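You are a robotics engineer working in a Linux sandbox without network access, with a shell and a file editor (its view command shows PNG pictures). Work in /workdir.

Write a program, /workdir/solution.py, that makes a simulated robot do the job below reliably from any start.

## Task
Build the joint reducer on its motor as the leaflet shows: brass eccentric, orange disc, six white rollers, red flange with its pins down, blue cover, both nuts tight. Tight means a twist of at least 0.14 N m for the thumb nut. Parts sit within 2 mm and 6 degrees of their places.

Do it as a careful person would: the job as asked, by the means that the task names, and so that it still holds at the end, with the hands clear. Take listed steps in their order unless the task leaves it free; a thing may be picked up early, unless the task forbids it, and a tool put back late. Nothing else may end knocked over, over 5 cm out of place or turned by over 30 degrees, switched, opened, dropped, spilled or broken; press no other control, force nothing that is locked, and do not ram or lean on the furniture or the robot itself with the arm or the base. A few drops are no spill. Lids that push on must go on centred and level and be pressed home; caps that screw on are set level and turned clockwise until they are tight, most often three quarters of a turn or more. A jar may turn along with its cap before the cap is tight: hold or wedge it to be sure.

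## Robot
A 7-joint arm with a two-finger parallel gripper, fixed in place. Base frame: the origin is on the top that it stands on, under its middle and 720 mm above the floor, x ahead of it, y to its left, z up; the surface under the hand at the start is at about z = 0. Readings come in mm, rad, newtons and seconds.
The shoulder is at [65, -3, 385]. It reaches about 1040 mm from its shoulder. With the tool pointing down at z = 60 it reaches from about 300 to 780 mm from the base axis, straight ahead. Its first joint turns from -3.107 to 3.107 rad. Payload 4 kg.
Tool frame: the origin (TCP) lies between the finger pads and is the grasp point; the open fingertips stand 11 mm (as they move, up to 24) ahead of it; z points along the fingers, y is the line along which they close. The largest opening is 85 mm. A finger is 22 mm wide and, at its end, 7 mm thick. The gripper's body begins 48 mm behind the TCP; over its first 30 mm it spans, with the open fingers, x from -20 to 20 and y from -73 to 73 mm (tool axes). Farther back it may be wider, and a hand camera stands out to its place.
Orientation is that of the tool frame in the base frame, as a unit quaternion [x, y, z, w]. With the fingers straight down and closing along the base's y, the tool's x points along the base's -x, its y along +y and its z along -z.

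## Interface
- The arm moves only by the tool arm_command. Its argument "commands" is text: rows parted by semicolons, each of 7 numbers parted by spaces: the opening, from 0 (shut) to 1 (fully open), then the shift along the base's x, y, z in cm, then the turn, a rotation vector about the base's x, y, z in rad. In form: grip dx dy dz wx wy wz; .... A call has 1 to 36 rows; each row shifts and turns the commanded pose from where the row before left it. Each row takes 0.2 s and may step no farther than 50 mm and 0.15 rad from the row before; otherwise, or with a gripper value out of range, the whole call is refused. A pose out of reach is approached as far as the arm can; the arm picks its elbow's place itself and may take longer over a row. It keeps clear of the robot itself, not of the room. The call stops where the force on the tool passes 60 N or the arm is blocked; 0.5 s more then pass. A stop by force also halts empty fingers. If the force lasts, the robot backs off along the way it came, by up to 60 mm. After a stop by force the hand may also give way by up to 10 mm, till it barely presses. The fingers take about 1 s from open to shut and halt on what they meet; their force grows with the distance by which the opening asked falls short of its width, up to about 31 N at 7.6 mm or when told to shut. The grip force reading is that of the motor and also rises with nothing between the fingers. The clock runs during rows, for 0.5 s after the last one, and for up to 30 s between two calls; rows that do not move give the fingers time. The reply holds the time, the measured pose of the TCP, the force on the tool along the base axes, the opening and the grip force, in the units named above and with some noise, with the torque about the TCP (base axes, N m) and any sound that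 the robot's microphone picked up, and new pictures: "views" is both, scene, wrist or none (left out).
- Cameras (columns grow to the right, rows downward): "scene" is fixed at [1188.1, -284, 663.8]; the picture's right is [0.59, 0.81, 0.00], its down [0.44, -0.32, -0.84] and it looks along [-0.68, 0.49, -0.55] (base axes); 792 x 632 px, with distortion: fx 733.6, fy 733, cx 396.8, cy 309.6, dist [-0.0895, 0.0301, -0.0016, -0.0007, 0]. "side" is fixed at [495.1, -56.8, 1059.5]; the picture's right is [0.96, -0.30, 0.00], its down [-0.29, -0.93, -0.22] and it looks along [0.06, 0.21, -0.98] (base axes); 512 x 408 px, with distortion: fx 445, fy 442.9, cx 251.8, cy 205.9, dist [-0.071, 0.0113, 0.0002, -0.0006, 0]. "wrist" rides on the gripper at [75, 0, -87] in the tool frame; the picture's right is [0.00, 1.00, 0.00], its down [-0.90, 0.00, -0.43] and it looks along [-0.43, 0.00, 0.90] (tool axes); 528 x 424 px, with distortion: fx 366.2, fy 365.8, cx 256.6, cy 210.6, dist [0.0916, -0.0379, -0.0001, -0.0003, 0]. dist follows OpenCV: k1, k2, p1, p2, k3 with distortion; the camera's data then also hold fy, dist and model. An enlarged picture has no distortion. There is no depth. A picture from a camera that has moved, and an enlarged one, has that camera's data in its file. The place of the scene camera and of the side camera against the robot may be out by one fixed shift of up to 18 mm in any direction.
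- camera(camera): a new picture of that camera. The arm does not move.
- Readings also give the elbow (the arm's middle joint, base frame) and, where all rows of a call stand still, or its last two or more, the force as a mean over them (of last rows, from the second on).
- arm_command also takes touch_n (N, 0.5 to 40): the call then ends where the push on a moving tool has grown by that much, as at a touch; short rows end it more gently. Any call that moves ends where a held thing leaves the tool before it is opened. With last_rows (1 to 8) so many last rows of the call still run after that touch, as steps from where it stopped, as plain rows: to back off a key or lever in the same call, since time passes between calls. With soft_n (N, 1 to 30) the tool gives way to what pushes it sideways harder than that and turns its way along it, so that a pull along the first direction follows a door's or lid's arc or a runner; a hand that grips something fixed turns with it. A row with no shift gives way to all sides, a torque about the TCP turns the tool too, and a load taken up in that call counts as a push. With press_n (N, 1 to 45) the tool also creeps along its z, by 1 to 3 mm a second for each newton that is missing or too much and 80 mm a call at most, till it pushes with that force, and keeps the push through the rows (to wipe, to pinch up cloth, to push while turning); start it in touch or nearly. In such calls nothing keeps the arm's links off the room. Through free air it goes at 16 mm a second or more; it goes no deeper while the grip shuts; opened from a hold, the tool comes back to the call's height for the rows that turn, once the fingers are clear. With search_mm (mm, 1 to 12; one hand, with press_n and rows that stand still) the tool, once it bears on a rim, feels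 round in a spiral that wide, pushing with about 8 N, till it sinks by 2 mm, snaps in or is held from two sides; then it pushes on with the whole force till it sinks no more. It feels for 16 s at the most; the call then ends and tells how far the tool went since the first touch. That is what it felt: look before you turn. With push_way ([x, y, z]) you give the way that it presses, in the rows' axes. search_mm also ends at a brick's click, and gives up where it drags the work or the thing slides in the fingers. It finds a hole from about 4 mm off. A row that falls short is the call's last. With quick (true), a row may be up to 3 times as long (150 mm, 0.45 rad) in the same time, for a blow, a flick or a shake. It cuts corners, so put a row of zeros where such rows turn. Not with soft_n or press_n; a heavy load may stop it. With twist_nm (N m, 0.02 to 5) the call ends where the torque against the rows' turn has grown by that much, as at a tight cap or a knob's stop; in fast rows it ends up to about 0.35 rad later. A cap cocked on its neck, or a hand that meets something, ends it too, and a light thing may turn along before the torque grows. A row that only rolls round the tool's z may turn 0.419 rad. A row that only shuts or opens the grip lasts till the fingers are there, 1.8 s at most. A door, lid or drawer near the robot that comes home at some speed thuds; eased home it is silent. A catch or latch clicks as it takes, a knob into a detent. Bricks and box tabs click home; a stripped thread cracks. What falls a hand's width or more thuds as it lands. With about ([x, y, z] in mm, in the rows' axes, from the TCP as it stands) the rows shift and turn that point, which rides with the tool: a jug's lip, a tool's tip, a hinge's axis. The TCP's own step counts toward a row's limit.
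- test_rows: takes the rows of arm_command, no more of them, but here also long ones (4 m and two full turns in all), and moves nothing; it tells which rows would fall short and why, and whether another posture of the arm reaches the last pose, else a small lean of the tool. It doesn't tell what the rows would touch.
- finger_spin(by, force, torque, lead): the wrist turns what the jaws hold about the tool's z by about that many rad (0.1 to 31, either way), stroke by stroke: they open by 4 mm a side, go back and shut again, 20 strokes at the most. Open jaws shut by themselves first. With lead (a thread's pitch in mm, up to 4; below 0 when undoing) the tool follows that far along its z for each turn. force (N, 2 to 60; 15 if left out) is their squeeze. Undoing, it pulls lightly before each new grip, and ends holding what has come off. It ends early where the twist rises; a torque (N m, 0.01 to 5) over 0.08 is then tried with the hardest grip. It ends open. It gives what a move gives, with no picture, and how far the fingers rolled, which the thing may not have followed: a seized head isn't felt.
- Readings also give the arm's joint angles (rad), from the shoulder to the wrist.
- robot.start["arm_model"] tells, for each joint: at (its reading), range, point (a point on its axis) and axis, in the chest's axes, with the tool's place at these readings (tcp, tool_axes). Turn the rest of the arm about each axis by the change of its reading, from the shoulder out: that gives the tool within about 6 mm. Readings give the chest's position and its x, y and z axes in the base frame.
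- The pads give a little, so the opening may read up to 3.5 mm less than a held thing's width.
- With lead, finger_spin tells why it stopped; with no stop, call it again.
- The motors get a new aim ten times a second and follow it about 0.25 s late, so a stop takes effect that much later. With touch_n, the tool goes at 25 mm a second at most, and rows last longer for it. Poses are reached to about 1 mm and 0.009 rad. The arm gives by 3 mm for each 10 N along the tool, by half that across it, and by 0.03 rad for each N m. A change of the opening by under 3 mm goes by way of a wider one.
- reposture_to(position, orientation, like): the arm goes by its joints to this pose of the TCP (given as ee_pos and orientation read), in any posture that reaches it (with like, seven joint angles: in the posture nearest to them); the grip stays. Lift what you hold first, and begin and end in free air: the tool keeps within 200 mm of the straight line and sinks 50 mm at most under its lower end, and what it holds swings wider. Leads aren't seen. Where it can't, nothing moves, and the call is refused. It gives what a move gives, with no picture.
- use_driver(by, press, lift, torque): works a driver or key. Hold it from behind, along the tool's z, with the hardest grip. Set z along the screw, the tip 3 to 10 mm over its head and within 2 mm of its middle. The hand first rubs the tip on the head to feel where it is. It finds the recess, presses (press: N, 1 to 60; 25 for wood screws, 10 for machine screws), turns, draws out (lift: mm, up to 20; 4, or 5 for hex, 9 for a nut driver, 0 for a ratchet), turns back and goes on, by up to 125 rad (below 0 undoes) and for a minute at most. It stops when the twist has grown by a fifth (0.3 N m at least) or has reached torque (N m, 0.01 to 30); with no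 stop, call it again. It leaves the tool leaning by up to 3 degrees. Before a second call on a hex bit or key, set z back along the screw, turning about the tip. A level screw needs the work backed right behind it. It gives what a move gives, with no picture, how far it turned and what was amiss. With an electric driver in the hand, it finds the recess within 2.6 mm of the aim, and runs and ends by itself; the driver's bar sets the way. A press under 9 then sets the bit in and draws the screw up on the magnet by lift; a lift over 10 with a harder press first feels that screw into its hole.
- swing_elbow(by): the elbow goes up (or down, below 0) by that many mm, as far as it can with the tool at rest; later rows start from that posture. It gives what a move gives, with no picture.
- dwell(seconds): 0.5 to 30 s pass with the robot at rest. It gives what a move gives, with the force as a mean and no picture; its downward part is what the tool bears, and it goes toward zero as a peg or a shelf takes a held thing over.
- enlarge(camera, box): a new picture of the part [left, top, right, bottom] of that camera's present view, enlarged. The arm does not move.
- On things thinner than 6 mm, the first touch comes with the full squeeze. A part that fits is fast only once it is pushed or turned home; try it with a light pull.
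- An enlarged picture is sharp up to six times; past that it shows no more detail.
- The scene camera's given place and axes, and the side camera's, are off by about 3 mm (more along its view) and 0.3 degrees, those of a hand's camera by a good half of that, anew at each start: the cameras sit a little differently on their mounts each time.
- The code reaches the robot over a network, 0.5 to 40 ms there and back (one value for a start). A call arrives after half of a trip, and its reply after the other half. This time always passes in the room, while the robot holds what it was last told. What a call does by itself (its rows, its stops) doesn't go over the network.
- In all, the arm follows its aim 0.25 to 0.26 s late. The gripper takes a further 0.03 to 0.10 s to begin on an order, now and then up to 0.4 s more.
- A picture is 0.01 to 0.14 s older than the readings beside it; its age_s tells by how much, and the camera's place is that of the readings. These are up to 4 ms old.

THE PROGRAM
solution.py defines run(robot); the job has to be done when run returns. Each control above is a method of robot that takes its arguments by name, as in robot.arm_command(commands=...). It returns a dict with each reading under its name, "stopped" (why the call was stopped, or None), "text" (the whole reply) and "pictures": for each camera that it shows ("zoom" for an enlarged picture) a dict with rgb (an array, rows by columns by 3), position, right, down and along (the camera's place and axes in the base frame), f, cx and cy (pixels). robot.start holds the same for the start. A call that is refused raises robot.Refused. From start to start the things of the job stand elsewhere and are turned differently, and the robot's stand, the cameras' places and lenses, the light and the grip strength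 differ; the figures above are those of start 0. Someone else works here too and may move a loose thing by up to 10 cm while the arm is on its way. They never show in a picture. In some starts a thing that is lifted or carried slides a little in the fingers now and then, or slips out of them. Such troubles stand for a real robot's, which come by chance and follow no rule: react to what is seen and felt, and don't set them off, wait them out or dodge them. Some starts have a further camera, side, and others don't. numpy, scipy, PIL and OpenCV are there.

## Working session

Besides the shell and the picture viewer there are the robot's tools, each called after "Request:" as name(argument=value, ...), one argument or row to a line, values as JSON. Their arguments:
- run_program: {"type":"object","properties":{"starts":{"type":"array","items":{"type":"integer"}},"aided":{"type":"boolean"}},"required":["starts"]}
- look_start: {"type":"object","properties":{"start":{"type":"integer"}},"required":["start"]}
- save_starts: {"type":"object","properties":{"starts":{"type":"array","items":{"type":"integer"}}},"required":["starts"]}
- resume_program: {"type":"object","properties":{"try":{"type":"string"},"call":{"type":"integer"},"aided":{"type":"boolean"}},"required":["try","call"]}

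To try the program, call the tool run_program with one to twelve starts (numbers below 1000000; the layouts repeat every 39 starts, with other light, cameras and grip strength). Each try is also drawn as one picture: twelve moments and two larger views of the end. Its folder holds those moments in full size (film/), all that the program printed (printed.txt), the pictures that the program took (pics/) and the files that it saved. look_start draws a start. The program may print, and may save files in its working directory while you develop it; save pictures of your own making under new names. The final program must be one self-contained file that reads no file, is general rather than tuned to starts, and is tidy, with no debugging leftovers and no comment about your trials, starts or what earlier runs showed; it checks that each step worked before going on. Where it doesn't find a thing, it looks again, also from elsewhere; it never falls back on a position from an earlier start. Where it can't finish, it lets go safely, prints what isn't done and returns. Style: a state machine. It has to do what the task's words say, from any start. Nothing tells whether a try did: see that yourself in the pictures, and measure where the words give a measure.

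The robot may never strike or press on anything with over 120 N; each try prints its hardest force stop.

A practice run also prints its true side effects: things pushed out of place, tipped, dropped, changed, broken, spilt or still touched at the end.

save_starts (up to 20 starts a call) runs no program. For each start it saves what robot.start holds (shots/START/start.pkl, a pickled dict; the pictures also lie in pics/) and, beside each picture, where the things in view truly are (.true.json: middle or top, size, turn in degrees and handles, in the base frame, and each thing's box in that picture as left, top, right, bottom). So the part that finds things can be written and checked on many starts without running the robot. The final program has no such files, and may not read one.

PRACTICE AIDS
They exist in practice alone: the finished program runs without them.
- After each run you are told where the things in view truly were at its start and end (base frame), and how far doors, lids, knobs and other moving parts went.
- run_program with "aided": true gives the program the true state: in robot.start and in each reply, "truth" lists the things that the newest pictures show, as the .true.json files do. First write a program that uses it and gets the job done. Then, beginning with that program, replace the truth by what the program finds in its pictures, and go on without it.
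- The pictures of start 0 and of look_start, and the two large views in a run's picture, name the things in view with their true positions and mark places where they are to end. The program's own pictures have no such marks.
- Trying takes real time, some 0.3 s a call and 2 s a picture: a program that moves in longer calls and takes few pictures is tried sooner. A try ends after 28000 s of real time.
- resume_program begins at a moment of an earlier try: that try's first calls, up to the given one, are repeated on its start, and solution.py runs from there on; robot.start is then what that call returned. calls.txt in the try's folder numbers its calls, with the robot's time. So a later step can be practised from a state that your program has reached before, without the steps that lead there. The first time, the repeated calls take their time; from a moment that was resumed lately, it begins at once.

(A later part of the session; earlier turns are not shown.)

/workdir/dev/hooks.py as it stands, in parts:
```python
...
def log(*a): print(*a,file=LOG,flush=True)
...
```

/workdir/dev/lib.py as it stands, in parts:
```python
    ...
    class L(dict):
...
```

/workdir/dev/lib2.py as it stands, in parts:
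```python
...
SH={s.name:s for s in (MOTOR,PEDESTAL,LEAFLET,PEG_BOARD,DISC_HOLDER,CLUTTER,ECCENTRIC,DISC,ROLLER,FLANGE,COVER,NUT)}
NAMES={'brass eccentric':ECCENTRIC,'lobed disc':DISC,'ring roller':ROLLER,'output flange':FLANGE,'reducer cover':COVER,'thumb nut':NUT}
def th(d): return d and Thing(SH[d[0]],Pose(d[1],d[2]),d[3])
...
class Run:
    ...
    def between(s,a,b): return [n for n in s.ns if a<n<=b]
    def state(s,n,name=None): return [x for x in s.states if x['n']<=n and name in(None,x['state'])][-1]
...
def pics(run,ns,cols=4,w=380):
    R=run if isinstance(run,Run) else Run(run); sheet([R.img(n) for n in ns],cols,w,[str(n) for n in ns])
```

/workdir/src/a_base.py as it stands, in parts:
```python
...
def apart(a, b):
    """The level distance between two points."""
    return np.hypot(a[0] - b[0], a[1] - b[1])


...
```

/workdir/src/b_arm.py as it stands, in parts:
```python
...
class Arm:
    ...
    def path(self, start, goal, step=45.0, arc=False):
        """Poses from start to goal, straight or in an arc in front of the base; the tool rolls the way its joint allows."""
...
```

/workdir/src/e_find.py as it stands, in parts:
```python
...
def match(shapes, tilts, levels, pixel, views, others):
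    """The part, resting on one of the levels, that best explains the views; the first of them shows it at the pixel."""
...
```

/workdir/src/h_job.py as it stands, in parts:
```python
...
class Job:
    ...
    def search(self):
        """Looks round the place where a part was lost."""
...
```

```bash
cd /workdir/dev && export OMP_NUM_THREADS=1 OPENBLAS_NUM_THREADS=1 && cat > t_drops2.py <<'E'
from lib2 import *
import re
rows=[]
for d in sorted(glob.glob('/workdir/runs/02[0-9]_*')+glob.glob('/workdir/runs/0[3-9][0-9]_*')):
    if sys.argv[1:] and os.path.basename(d)[:3] not in sys.argv[1:]: continue
    try: L=open(d+'/log.txt').read().split('\n'); R=Run(os.path.basename(d))
    except Exception: continue
    for i,l in enumerate(L):
        if 'Dropped' in l:
            m=re.match(r'(\d+)-(\d+) \[(\d+)\] (\w+)',l); n=int(m[2]); st=R.state(n,'recover'); mo=th(st['fix'][1]); s0=R.state(int(m[1]),'pick'); sh=SH[s0['part'][0]]
            known=[t[1] for t in st['loose']+st['fitted'] if t[0]==sh.name and t[3]>.55]; end=None
            for r in R.recs:
                if r['n']>n and end is None:
                    s=R.state(r['n']-1)
                    if s['held'] or s['state'] in('pick','verify'): continue
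                    for t in r['truth']:
                        if NAMES.get(t['name']) is sh and all(np.linalg.norm(k-t['centre'])>9 for k in known+[x[1] for x in s['fitted'] if x[0]==sh.name]): end=t
            row=re.search(r'row (\d+)',L[i-1])
            rows.append((sh.name,round(st['tool'][0][2]),d[14:17],m[4][:3],'row',row and row[1],'pick%.0f'%apart(st['tool'][0],s0['part'][1]),'went',end and round(apart(end['centre'],st['tool'][0])),end and f"z{end['centre'][2]:.0f}t{end['tilt']}"))
for r in sorted(rows): print(*r)
E
python3 t_drops2.py; python3 - <<'E'
from lib2 import *
R=Run('039_start422'); pics(R,R.between(462,467),3,420)
E
```

```text
cover 69 028 pic row 4 pick7 went 33 z9t180
cover 80 029 set row 1 pick2 went 9 z9t0
cover 87 024 car row 1 pick1 went None None
cover 157 024 car row 8 pick135 went 130 z9t0
cover 157 028 car row None pick154 went 192 z9t180
cover 168 028 car row None pick137 went 216 z14t161
cover 171 027 car row None pick121 went 77 z9t0
disc 74 027 set row None pick198 went 26 z5t0
disc 76 024 set row 11 pick184 went 35 z5t0
disc 79 038 set row 20 pick254 went 48 z5t0
disc 83 027 set row 11 pick258 went 134 z10t12
disc 145 032 car row None pick59 went 77 z11t12
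disc 146 027 car row None pick76 went 55 z18t34
disc 146 028 car row None pick44 went 163 z5t0
disc 146 032 car row None pick58 went 193 z5t180
disc 147 028 car row None pick33 went 92 z12t165
disc 147 028 car row None pick48 went 84 z5t180
disc 147 032 car row None pick101 went 311 z23t90
disc 147 032 car row None pick41 went 84 z5t180
disc 148 027 car row None pick35 went 81 z12t166
disc 148 027 car row None pick74 went 23 z5t0
disc 149 028 car row None pick133 went 44 z5t0
disc 149 028 car row None pick35 went 94 z11t167
disc 150 032 car row None pick83 went 27 z14t2
disc 151 027 car row None pick192 went 31 z11t164
eccentric 81 022 pic row None pick1 went 7 z6t0
eccentric 142 028 car row None pick44 went 222 z6t0
eccentric 144 028 car row None pick57 went 77 z6t180
eccentric 144 028 car row None pick94 went 121 z6t180
eccentric 144 039 car row 16 pick64 went 32 z9t90
eccentric 145 022 car row 11 pick68 went 34 z6t0
eccentric 145 027 car row None pick51 went 82 z15t180
eccentric 145 027 car row None pick57 went 3 z6t180
eccentric 145 027 car row None pick89 went 121 z6t0
eccentric 145 028 car row None pick51 went 99 z6t180
eccentric 146 022 car row 21 pick186 went 49 z6t0
eccentric 169 028 car row None pick38 went 190 z6t180
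eccentric 170 027 car row None pick38 went 312 z9t90
eccentric 171 027 car row None pick71 went 277 z6t0
flange 100 038 pic row None pick0 went 63 z18t115
flange 103 022 pic row None pick2 went 11 z20t0
flange 110 038 car row 2 pick3 went 44 z18t115
flange 154 028 car row None pick145 went None None
flange 156 029 car row 12 pick107 went 57 z20t0
flange 157 032 car row None pick48 went None None
flange 158 028 car row None pick127 went 20 z99t120
flange 158 032 car row None pick113 went None None
flange 161 022 car row 8 pick49 went 272 z18t115
flange 167 028 car row None pick295 went 30 z97t146
flange 168 027 car row None pick265 went 10 z101t119
flange 169 032 car row None pick149 went 208 z18t115
flange 171 032 car row None pick105 went 202 z18t115
flange 171 032 car row None pick201 went 201 z18t115
nut 48 027 set row None pick106 went 57 z11t71
nut 91 022 set row 2 pick8 went 0 z11t71
nut 100 020 set row 7 pick32 went 32 z13t180
nut 152 024 car row 9 pick186 went 107 z11t71
nut 161 028 car row None pick72 went 140 z11t71
nut 163 027 car row None pick184 went 19 z11t71
nut 164 028 car row None pick132 went 26 z13t0
roller 79 022 set row 21 pick315 went 164 z7t90
roller 84 029 set row None pick242 went 43 z7t90
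roller 89 024 set row 7 pick231 went 117 z7t90
roller 90 026 pic row 4 pick1 went 3 z10t0
roller 90 029 car row 1 pick1 went 17 z10t0
roller 90 038 pic row None pick0 went 1 z10t0
roller 91 024 pic row None pick1 went 1 z10t0
roller 91 030 pic row None pick2 went 0 z10t0
roller 91 031 pic row None pick1 went 15 z7t90
roller 91 037 pic row None pick2 went 1 z10t0
roller 100 024 set row 18 pick98 went 59 z7t90
roller 101 031 set row 22 pick36 went 46 z7t90
roller 120 029 car row 8 pick94 went 74 z10t0
roller 122 027 car row None pick57 went 7 z10t0
roller 123 032 car row None pick95 went 6 z10t0
roller 124 032 car row None pick121 went 98 z7t90
roller 129 028 car row None pick90 went 14 z10t0
roller 129 032 car row None pick190 went 8 z10t0
roller 129 039 car row 11 pick72 went 78 z10t0
roller 131 028 car row None pick112 went 5 z10t0
roller 139 030 car row 9 pick199 went 152 z10t0
roller 140 026 car row 17 pick228 went 41 z7t90
roller 142 026 car row 8 pick150 went 110 z10t0
roller 142 028 car row None pick241 went 139 z7t90
roller 145 027 car row None pick197 went 19 z10t0
roller 145 028 car row None pick213 went 153 z16t90
roller 146 028 car row None pick230 went 52 z7t90
roller 151 024 car row 12 pick204 went 268 z13t90
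roller 151 031 car row 12 pick136 went 88 z7t90
roller 152 022 car row None pick246 went 72 z7t90
roller 152 024 car row None pick102 went 135 z7t90
roller 152 029 car row 7 pick161 went 103 z10t0
roller 153 024 car row 12 pick93 went 82 z7t90
roller 153 032 car row None pick114 went 134 z7t90
roller 154 037 car row 10 pick125 went 49 z10t180
roller 155 026 car row 13 pick71 went 31 z10t0
roller 156 028 car row None pick114 went 8 z82t0
roller 156 031 car row 7 pick11 went 29 z7t90
roller 156 039 car row 9 pick216 went 118 z19t0
roller 160 026 car row 10 pick273 went 155 z7t90
roller 162 039 car row 16 pick87 went 156 z7t90
roller 168 039 set row 36 pick348 went None None
roller 169 028 car row None pick114 went 153 z7t90
roller 169 028 car row None pick119 went 73 z19t0
roller 171 028 car row None pick198 went 52 z89t90
roller 171 038 car row 10 pick124 went 73 z10t0
roller 172 032 car row None pick72 went 136 z7t90
```

View /workdir/runs/039_start422/film.png

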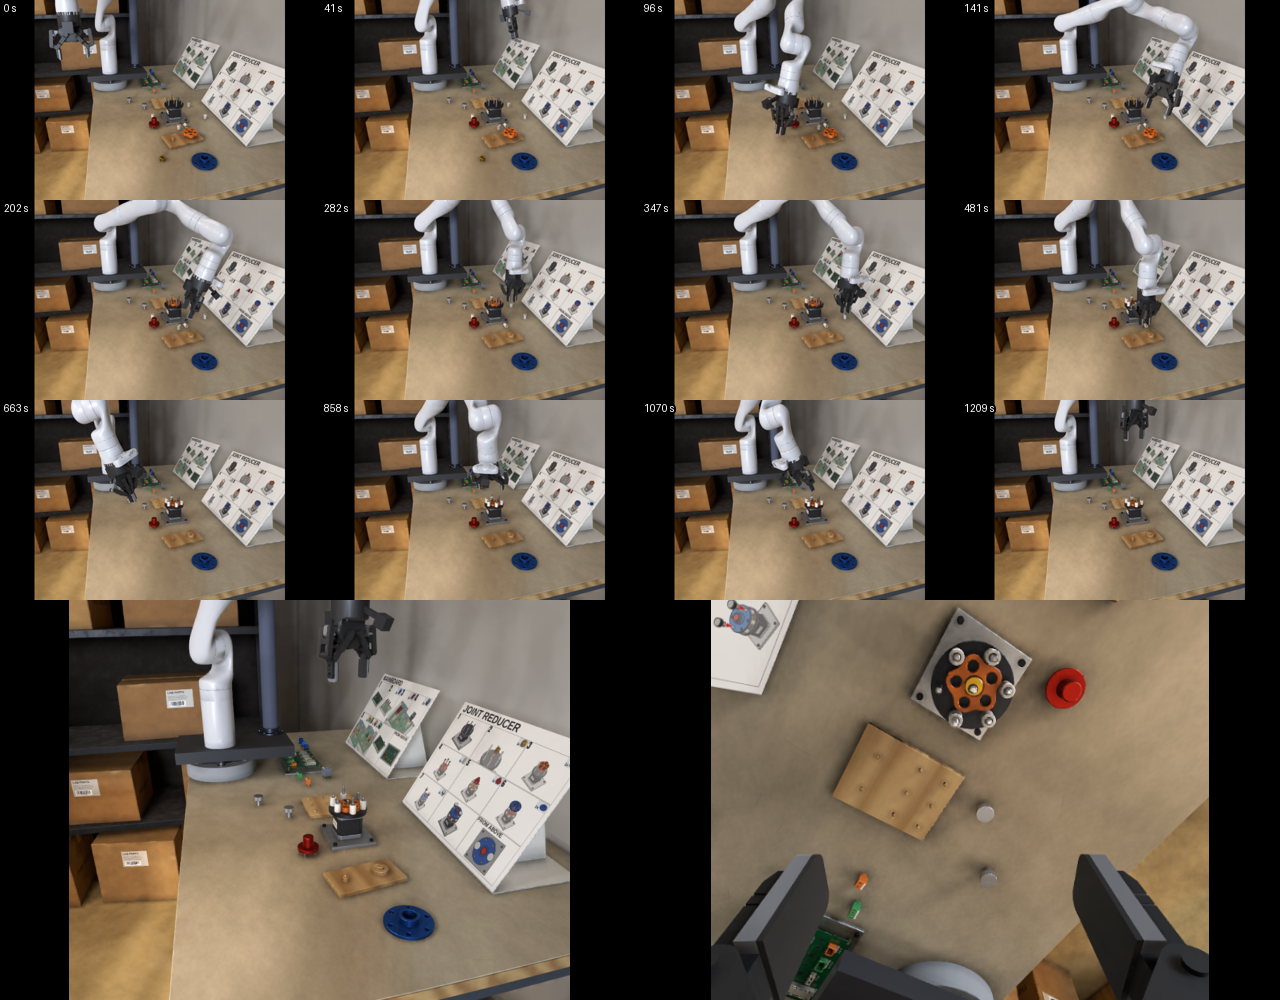

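```bash
cd /workdir && wc -l src/*.py && cat src/h_job.py
```

```text
  116 src/a_base.py
  156 src/b_arm.py
  285 src/c_shapes.py
  190 src/d_vision.py
  334 src/e_find.py
  180 src/f_bench.py
  216 src/g_plan.py
  427 src/h_job.py
 1904 total


# ---------------------------------------------------------------- the job

@dataclass(frozen=True)
class Step:
    """A part's place over the motor's plate, the top of what it goes over, and how far it is then screwed down."""
    shape: Part
    place: tuple
    entry: float
    thread: float = 0.0


STEPS = (Step(ECCENTRIC, (-THROW, 0, 6), SHAFT_HEIGHT), Step(DISC, (-THROW, 0, 5), 12.0),
         *(Step(ROLLER, (*at, 10), PIN_HEIGHT if k % 3 else STUD_HEIGHT) for k, at in enumerate(circle_of(6, PIN_CIRCLE))),
         Step(FLANGE, (0, 0, 23), SHAFT_HEIGHT), Step(COVER, (0, 0, 29), 42.5),
         *(Step(NUT, (side * PIN_CIRCLE, 0, 39), STUD_HEIGHT, 6.0) for side in (1, -1)))
NUT_TORQUE, NUT_PITCH = 0.2, 1.0
ECCENTRIC_LEEWAY, ECCENTRIC_LIMIT = np.radians((2.5, 6.0))
DISC_LEEWAY, DISC_PLAY, FLANGE_PLAY = np.radians((1.5, 5.3, 4.5))
MOST_SETBACKS, MOST_GRASPS, MOST_TRIMS = 30, 18, 8
SURVEYS = ((260, 440, 0.0), (230, 350, 0.5), (400, 440, 0.5))


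class Job:
    """The states. Each is a method that does its work, checks it and returns the next state, or raises Trouble."""

    def __init__(self, robot):
        self.rig = Rig(robot)
        self.arm, self.bench, self.planner = self.rig.arm, self.rig.bench, Planner(self.rig)
        self.motor = self.sighting = self.part = self.stance = self.shift = self.origin = self.retreat = self.lost = None
        self.ready = self.for_seat = self.tight = self.dropped = False
        self.done = self.setbacks = self.grasps = self.surveys = self.misfits = self.trims = 0
        self.twist = np.inf

    @property
    def step(self):
        return STEPS[self.done]

    @property
    def seat(self):
        return self.motor.pose @ Pose(np.array(self.step.place) + PLATE_TOP * UP)

    # Finding things

    def start(self):
        self.rig.untwist()
        return self.find_motor

    def find_motor(self):
        """Looks down on the bench from above its near part, at one bearing after another."""
        rig = self.rig
        rig.floor = HIGH_FLOOR
        for bearing in (0.0, 0.5, -0.5, 1.0, -1.0, 1.5, -1.5):
            if rig.stand_off(at_height(self.arm.shoulder + 480 * flat(bearing), 0), 450, heading=bearing):
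                for guess in motor_guesses(rig.look(), 2):
                    view = rig.look_at(guess + 50 * UP, 95)
                    self.sighting = view, fit_motor(view, guess)
                    if self.sighting[1].score > 0.5:
                        return self.measure_motor
        raise Trouble("the motor is nowhere to be seen")

    def measure_motor(self):
        """Looks at the motor from three sides, which also tells how the camera really sits on the hand."""
        rig, (view, motor) = self.rig, self.sighting
        sightings, close_ups = [(view, motor.pose)], []
        shaft = at_height(motor.pose.p, PLATE_TOP + SHAFT_HEIGHT)
        rig.floor = 120.0
        for side in (0.0, 1.75, -1.75):
            if rig.stand_off(shaft, 185, -CAMERA_SLANT, self.arm.bearing(shaft) + side):
                view = rig.look_at(shaft - 15 * UP, 62)
                seen = refine(slide(motor, [view], 10, 1.0), [view], (5, 5, 4, 0.01, 0.01, 0.05), reaches=(3, 2, 1.2, 0.8, 0.5, 0.4, 0.3))
                if seen.score > 0.45:
                    sightings.append((view, seen.pose))
                    close_ups.append(rig.look_at(shaft, 0))
        if len(close_ups) < 2:
            raise Trouble("the motor could not be measured")
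        pose, rig.mount_error = calibrate(sightings)
        for view in close_ups:
            view.camera = view.stated @ rig.mount_error
        flats = [sum(refine(Thing(SHAFT_END, pose.turned(UP * half)), [view], (0.2, 0.2, 0, 0, 0, 0), reaches=(0.4, 0.3)).score
                     for view in close_ups) for half in (0, np.pi)]
        self.motor = Thing(MOTOR, pose.turned(UP * np.pi * np.argmax(flats)))
        self.bench.fixtures.append(self.motor)
        return self.survey

    def survey(self):
        """Looks over the whole bench, each time from other places."""
        rig, bench, middle, views = self.rig, self.bench, self.motor.pose.p, []
        radius, distance, offset = SURVEYS[self.surveys % len(SURVEYS)]
        self.surveys += 1
        wall_known = any(thing.shape is LEAFLET for thing in bench.fixtures)
        radius, rig.floor = (radius, LOW_FLOOR) if wall_known else (min(radius, SURVEYS[0][0]), HIGH_FLOOR)
        for place in [middle, *(middle + radius * flat(self.arm.bearing(middle) + offset + k * TAU / 6) for k in range(6))]:
            if rig.stand_off(place, distance, heading=self.arm.bearing(place), without=bench.things()):
                views += rig.tiles()
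        if not views:
            raise Trouble("the bench could not be looked over")
        bench.fixtures += find_fixtures(views, self.motor, bench.fixtures)
        bench.loose = [thing for thing in bench.loose
                       if (thing.refusals and self.surveys % 4 if thing.shape is CLUTTER else thing.score > 0.7)]
        bench.tint = bench_tint(views) if bench.tint is None else bench.tint
        bench.take_stock(views, missing=self.step.shape if self.surveys > 1 else None)
        bench.ground += bare_ground(views, bench.fixtures, [thing for thing in bench.loose if thing.shape is not CLUTTER], bench.tint)
        rig.floor = LOW_FLOOR
        return self.choose if any(thing.shape is self.step.shape for thing in bench.loose) else self.search_motor

    def search(self):
        """Looks round the place where a part was lost."""
        bench, lost, before = self.bench, self.lost, self.bench.things()
        if self.rig.stand_off(at_height(lost.pose.p, 0), 330, without=before):
            bench.take_stock(self.rig.tiles(), missing=lost.shape)
        found = any(thing.shape is lost.shape and thing.score > 0.6 for thing in bench.things(*before))
        if not found and apart(lost.pose.p, self.motor.pose.p) < 130:
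            return self.search_motor
        self.lost = None
        return self.choose

    def search_motor(self):
        """Looks whether the missing part lies on top of the motor."""
        shape, self.lost = (self.lost or self.step).shape, None
        views = self.two_views(self.motor.pose @ (0, 0, PLATE_TOP + 20), 200, 64, self.bench.things())
        self.part = views and find_stray(shape, views, self.motor, self.bench.things(), self.bench.tint)
        if not self.part:
            return self.choose
        self.bench.loose.append(self.part)
        return self.inspect

    def two_views(self, place, distance, half, without):
        """Enlarged views of the place from above and from the side, as far as the camera can get them."""
        return [self.rig.look_at(place, half) for slant, spread in ((-0.9, 0.2), (0.0, 0.9))
                if self.rig.stand_off(place, distance, slant, spread=spread, without=without)][::-1]

    def choose(self):
        if self.done == len(STEPS):
            return self.park
        if self.step.shape is FLANGE and abs(self.twist) > ECCENTRIC_LEEWAY and self.trims <= MOST_TRIMS:
            return self.check_eccentric
        parts = [thing for thing in self.bench.loose if thing.shape is self.step.shape]
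        if not parts:
            self.setbacks += 3
            return self.survey if self.setbacks <= MOST_SETBACKS else self.give_up
        self.part = max(parts, key=lambda part: min(part.score, 0.62) + 0.25 * is_upright(part.pose) - 0.3 * part.refusals
                        - apart(part.pose.p, self.seat.p) / 1e4)
        return self.inspect

    def inspect(self):
        """Measures the part from close by, from the side and from above, and takes stock of its neighbours."""
        rig, bench, part, place = self.rig, self.bench, self.part, self.part.pose.p
        views = self.two_views(place, 170 + part.shape.size, part.shape.size + 24, [part])
        bench.loose.remove(part)
        if not views:
            bench.loose.append(Thing(CLUTTER, Pose(at_height(place, 0))))
            raise Trouble("the camera cannot get a view of the part")
        seen = identify(PALE if part.shape in PALE else (part.shape,), place, views, bench.things(), 0.55)
        if not is_upright(part.pose) or place[2] > PLATE_TOP:
            seen = likeliest([seen, refine(part, views, (2, 2, 1.5, 0.15, 0.15, 0.15), bench.things())], 1)[0]
        if seen.score < 0.45:
            self.lost = part if is_upright(part.pose) and part.score > 0.55 else None
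            if place[2] < PLATE_TOP and (seen.score > 0.33 or (seen.score > 0.2 and not self.lost)):
                bench.loose.append(Thing(CLUTTER, Pose(at_height(place, 0)), refusals=int(seen.score < 0.4)))
            raise Trouble(f"there is no {part.shape.name} where one was seen")
        self.part = replace(settled(seen, bench.fixtures), refusals=part.refusals)
        bench.loose.append(self.part)
        bench.forget_clutter(self.part, seen.shape.size + 70 * (part.refusals > 1))
        bench.take_stock([rig.look()], self.part)
        self.ready = seen.shape is self.step.shape
        if seen.shape is not part.shape:
            return self.choose
        return self.read_pins if self.ready and seen.shape is FLANGE and seen.pose.axis[2] > 0.95 else self.plan

    def read_pins(self):
        """Looks under the flange's plate to see how its pins are turned; if they do not show, it must go elsewhere first."""
        rig, part = self.rig, self.part
        foot = part.pose @ (0, 0, -13)
        for side in (None, 1.5, -1.5):
            if rig.stand_off(foot, 190, -1.1, side and self.arm.bearing(foot) + side, 0.2, [part]):
                yaw = pins_turn(part, rig.look_at(foot, 26), self.bench.things(part))
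                if yaw is not None:
                    part.pose = part.pose.turned(UP * (yaw - part.pose.yaw))
                    return self.plan
        self.ready = self.grasps >= 3
        return self.plan

    # Handling a part

    def plan(self):
        """Takes the part straight to its seat if it can, else to a better place first, else makes room round it."""
        part, planner = self.part, self.planner
        self.stance = planner.straight_grasp(part, self.seat) if self.ready else None
        self.for_seat = self.stance is not None
        self.stance = self.stance or planner.regrasp(part)
        return self.pick if self.stance else self.make_room

    def make_room(self):
        """Drags a part that the fingers cannot get round into the open, or else moves its neighbour."""
        part = self.part
        part.refusals += 1
        self.setbacks += 1
        near = [thing for thing in self.bench.loose if thing.shape is not CLUTTER and thing.refusals < part.refusals
                and apart(thing.pose.p, part.pose.p) < thing.shape.size + 70]
        if self.setbacks <= MOST_SETBACKS:
            if not near or self.setbacks % 3:
                self.stance, self.shift = self.planner.dragging(part) or (None, None)
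                if self.stance:
                    return self.drag
            if near:
                self.part = min(near, key=lambda thing: apart(thing.pose.p, part.pose.p) - thing.shape.size)
                return self.inspect
        raise Trouble(f"the fingers cannot get at the {part.shape.name}")

    def drag(self):
        """Bears on the part with the shut fingers and draws it along."""
        arm, stance, part = self.arm, self.stance, self.part
        self.planner.failed.append(stance.pose)
        arm.grip(0)
        self.rig.travel(stance.hover)
        self.retreat = stance.hover.p
        self.rig.approach(stance.pose)
        self.bench.loose.remove(part)
        self.lost, start = replace(part, pose=part.pose.shifted(self.shift)), arm.pose.p
        arm.press([STILL] * 8, press_n=6)
        arm.move(arm.aim.shifted(self.shift), 4.0, touch_n=15)
        self.retreat = self.retreat + at_height(arm.pose.p - start, 0)
        self.back_out()
        return self.search

    def pick(self):
        rig, arm, part, stance = self.rig, self.arm, self.part, self.stance
        self.grasps += 1
        if self.grasps > MOST_GRASPS:
            return self.give_up
        self.planner.failed.append(stance.pose)
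        arm.grip(stance.opening)
        rig.travel(stance.hover)
        view = rig.look_at(part.pose.p, part.shape.size + 20)
        seen = refine(part, [view], (1, 1, 0, 0, 0, 0), self.bench.things(part))
        if seen.shown > 3 * part.shape.size and (seen.score < 0.33 or apart(seen.pose.p, part.pose.p) > 2.5):
            raise Trouble(f"the {part.shape.name} has moved")
        self.retreat = stance.hover.p
        rig.approach(stance.pose)
        if abs(arm.grip(0) - stance.width) > 3.5:
            arm.grip(stance.opening)
            raise Trouble(f"the fingers did not get the {part.shape.name}")
        self.planner.failed.pop()
        held = arm.pose.inverse() @ part.pose
        rig.held, arm.load_width = Thing(part.shape, held.shifted((0, 0 if part.shape.lobed else -held.p[1], 0))), arm.width
        self.bench.loose.remove(part)
        if self.for_seat and self.step.thread and apart(part.pose.p, self.seat.p) < 2:
            return self.screw
        self.origin = stance
        rig.feel_held(carried=False)
        self.back_out()
        return self.carry if self.for_seat else self.set_down

    def back_out(self):
        if self.retreat is not None:
            self.arm.move(Pose(self.retreat, self.arm.aim.R), 15.0)
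            self.retreat = None

    def set_down(self):
        rig, arm = self.rig, self.arm
        stance = self.planner.setting_down(rig.held, arm.width) or self.origin
        place = stance.pose @ rig.held.pose
        self.planner.used_spots.append(place.p)
        rig.travel(stance.hover)
        rig.feel_held()
        goal = stance.pose.shifted(UP * (place.p[2] - (stance.pose @ rig.held.pose.p)[2]))
        self.retreat = stance.hover.p
        rig.approach(goal.shifted(3 * UP))
        arm.correct(goal.shifted(-3 * UP), 2.0, touch_n=3)
        self.part = toppled(Thing(rig.held.shape, arm.pose @ rig.held.pose))
        self.bench.loose.append(self.part)
        rig.release(stance.opening)
        self.back_out()
        return self.inspect if self.part.shape is self.step.shape else self.choose

    def carry(self):
        """Brings the part over its seat, and again if it has shifted in the fingers on the way."""
        rig = self.rig
        for _ in range(3):
            stance, before = self.planner.seating(rig.held, self.seat, -0.5), rig.held.pose
            if not stance:
                break
            rig.travel(stance.hover)
            rig.feel_held()
            self.stance = replace(stance, pose=stance.pose @ before @ rig.held.pose.inverse())
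            if np.linalg.norm(before.p - rig.held.pose.p) < 1.5 and angle_between(before.axis, rig.held.pose.axis) < 0.03:
                return self.insert
        return self.set_down

    def insert(self):
        """Lowers the part onto its seat, or onto its thread; where it catches, the hand feels for the hole."""
        rig, arm, step = self.rig, self.arm, self.step
        goal = self.stance.pose.shifted(UP * step.thread)
        self.retreat = self.stance.hover.p
        rig.approach(self.stance.pose.shifted(UP * (step.entry + 2 - step.place[2] - step.shape.surface[:, 2].min())))
        arm.correct(goal.shifted(-2 * UP), 2.0 if step.thread else 4.0, touch_n=4 if step.thread else 8)
        for _ in range(2):
            if arm.pose.p[2] > goal.p[2] + 2:
                arm.press([STILL] * 3, press_n=12, search_mm=3)
        if arm.pose.p[2] > goal.p[2] + 2:
            self.misfits += 1
            raise Trouble(f"the {step.shape.name} does not go home")
        if step.thread:
            return self.screw
        rig.release(self.stance.opening)
        return self.verify

    def screw(self):
        """Turns the nut down until the twist rises to the tightening torque."""
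        self.rig.held = None
        stops = (self.arm.spin(by=30, torque=NUT_TORQUE, lead=NUT_PITCH) for _ in range(6))
        self.tight = "rose to the torque" in next(filter(None, stops), "")
        return self.verify

    def verify(self):
        """Looks whether the part is on its seat, stuck above it, or gone."""
        rig, bench, step, seat = self.rig, self.bench, self.step, self.seat
        self.back_out()
        views, things = [rig.look_at(seat.p, step.shape.size + 24)], bench.things()
        slack = (0.7, 0.7, 1.0, 0, 0, 0.1 * (step.shape.fold < 24))
        seated, *raised = (refine(Thing(step.shape, seat.shifted(UP * up)), views, slack, things) for up in (0, *range(5, 32, 3)))
        seen = best([seated] + [replace(thing, score=thing.score - 0.08) for thing in raised])
        if seen.score > 0.4 and seen.pose.p[2] < seat.p[2] + 3.5 and (self.tight or not step.thread):
            bench.fitted.append(Thing(step.shape, seat))
            self.done += 1
            self.setbacks = self.grasps = self.misfits = 0
            self.tight = False
            self.planner = Planner(rig)
            return self.check_flange if step.shape is FLANGE else self.choose
        if seen.score > 0.4:
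            bench.loose.append(seen)
        else:
            self.lost = Thing(step.shape, seat)
        raise Trouble(f"the {step.shape.name} is not on its seat")

    def check_eccentric(self):
        """The eccentric has play on its shaft, so the disc and the rollers may have pushed it round."""
        rig, eccentric = self.rig, self.bench.fitted[0]
        self.trims += 1
        stance = self.planner.trimming(eccentric, ECCENTRIC.band.high + 1)
        if not stance:
            raise Trouble("the fingers cannot get at the eccentric")
        self.arm.grip(stance.opening)
        rig.travel(stance.hover)
        twist = eccentric_turn(eccentric, rig.look_at(eccentric.pose.p, 24), self.bench.things(eccentric))
        if twist is None:
            self.planner.failed.append(stance.pose)
            return self.choose
        self.twist = twist
        if abs(twist) > ECCENTRIC_LEEWAY and self.trims <= MOST_TRIMS:
            self.turn_back(stance, twist)
        return self.choose

    def check_flange(self):
        """A flange that has twisted in the fingers gives itself away by pushing the disc round; it is turned back through its play."""
        rig, disc, flange = self.rig, self.bench.fitted[1], self.bench.fitted[-1]
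        for leeway in (DISC_LEEWAY, DISC_PLAY, DISC_PLAY):
            twist = disc_turn(disc, rig.look_at(disc.pose.p, 48), self.bench.things(disc))
            stance = abs(twist) > leeway and self.planner.trimming(flange, FLANGE.band.low + 3)
            if not stance:
                break
            self.arm.grip(stance.opening)
            rig.travel(stance.hover)
            self.turn_back(stance, np.sign(twist) * (min(1.5 * abs(twist), FLANGE_PLAY) + 2 * max(0, abs(twist) - DISC_PLAY)))
        return self.choose

    def turn_back(self, stance, twist):
        """With the fingertips bearing down beside a fitted part, takes it lightly and turns it about the shaft."""
        arm, shaft = self.arm, Pose(self.motor.pose.p)
        self.retreat = stance.hover.p
        self.rig.approach(stance.pose)
        arm.press([STILL] * 8, press_n=5)
        shift = (shaft.turned(-twist * UP) @ shaft.inverse() @ arm.aim).p - arm.aim.p
        arm.opening = stance.width - 3.5
        arm.press([STILL] * 6 + [(shift / 3, -twist * UP / 3)] * 3 + [STILL] * 2, press_n=5)
        arm.grip(stance.opening)
        self.back_out()

    # Troubles and endings

    def after(self, trouble):
        """The state that follows a trouble."""
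        self.setbacks += 1
        self.dropped = isinstance(trouble, Dropped)
        if self.dropped:
            self.lost = Thing(self.rig.held.shape, self.arm.pose @ self.rig.held.pose)
            self.rig.held, self.arm.load_width = None, 0.0
        beyond = self.setbacks - MOST_SETBACKS
        return self.recover if beyond <= 0 else self.give_up if beyond <= 5 else None

    def recover(self):
        if self.dropped and apart(self.lost.pose.p, self.seat.p) < 5:
            self.lost = None
            return self.verify
        self.back_out()
        if self.motor is None:
            return self.find_motor
        if self.rig.held:
            return self.carry if self.for_seat and self.misfits % 2 else self.set_down
        return self.choose if self.lost is None else self.search

    def give_up(self):
        self.setbacks = max(self.setbacks, MOST_SETBACKS + 1)
        self.back_out()
        if self.rig.held:
            self.set_down()
        return self.park

    def park(self):
        self.rig.travel(self.rig.neutral(Pose(at_height(self.arm.pose.p, 350))))
        return None


def run(robot):
    job = Job(robot)
    state = job.start
    while state:
        try:
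            state = state()
        except (Trouble, robot.Refused) as trouble:
            state = job.after(trouble)
    undone = [step.shape.name for step in STEPS[job.done:]]
    if job.trims and abs(job.twist) > ECCENTRIC_LIMIT:
        undone.append("setting the eccentric square to the shaft's flat")
    print("Not done: " + ", ".join(undone) if undone else "The reducer is built.")
```

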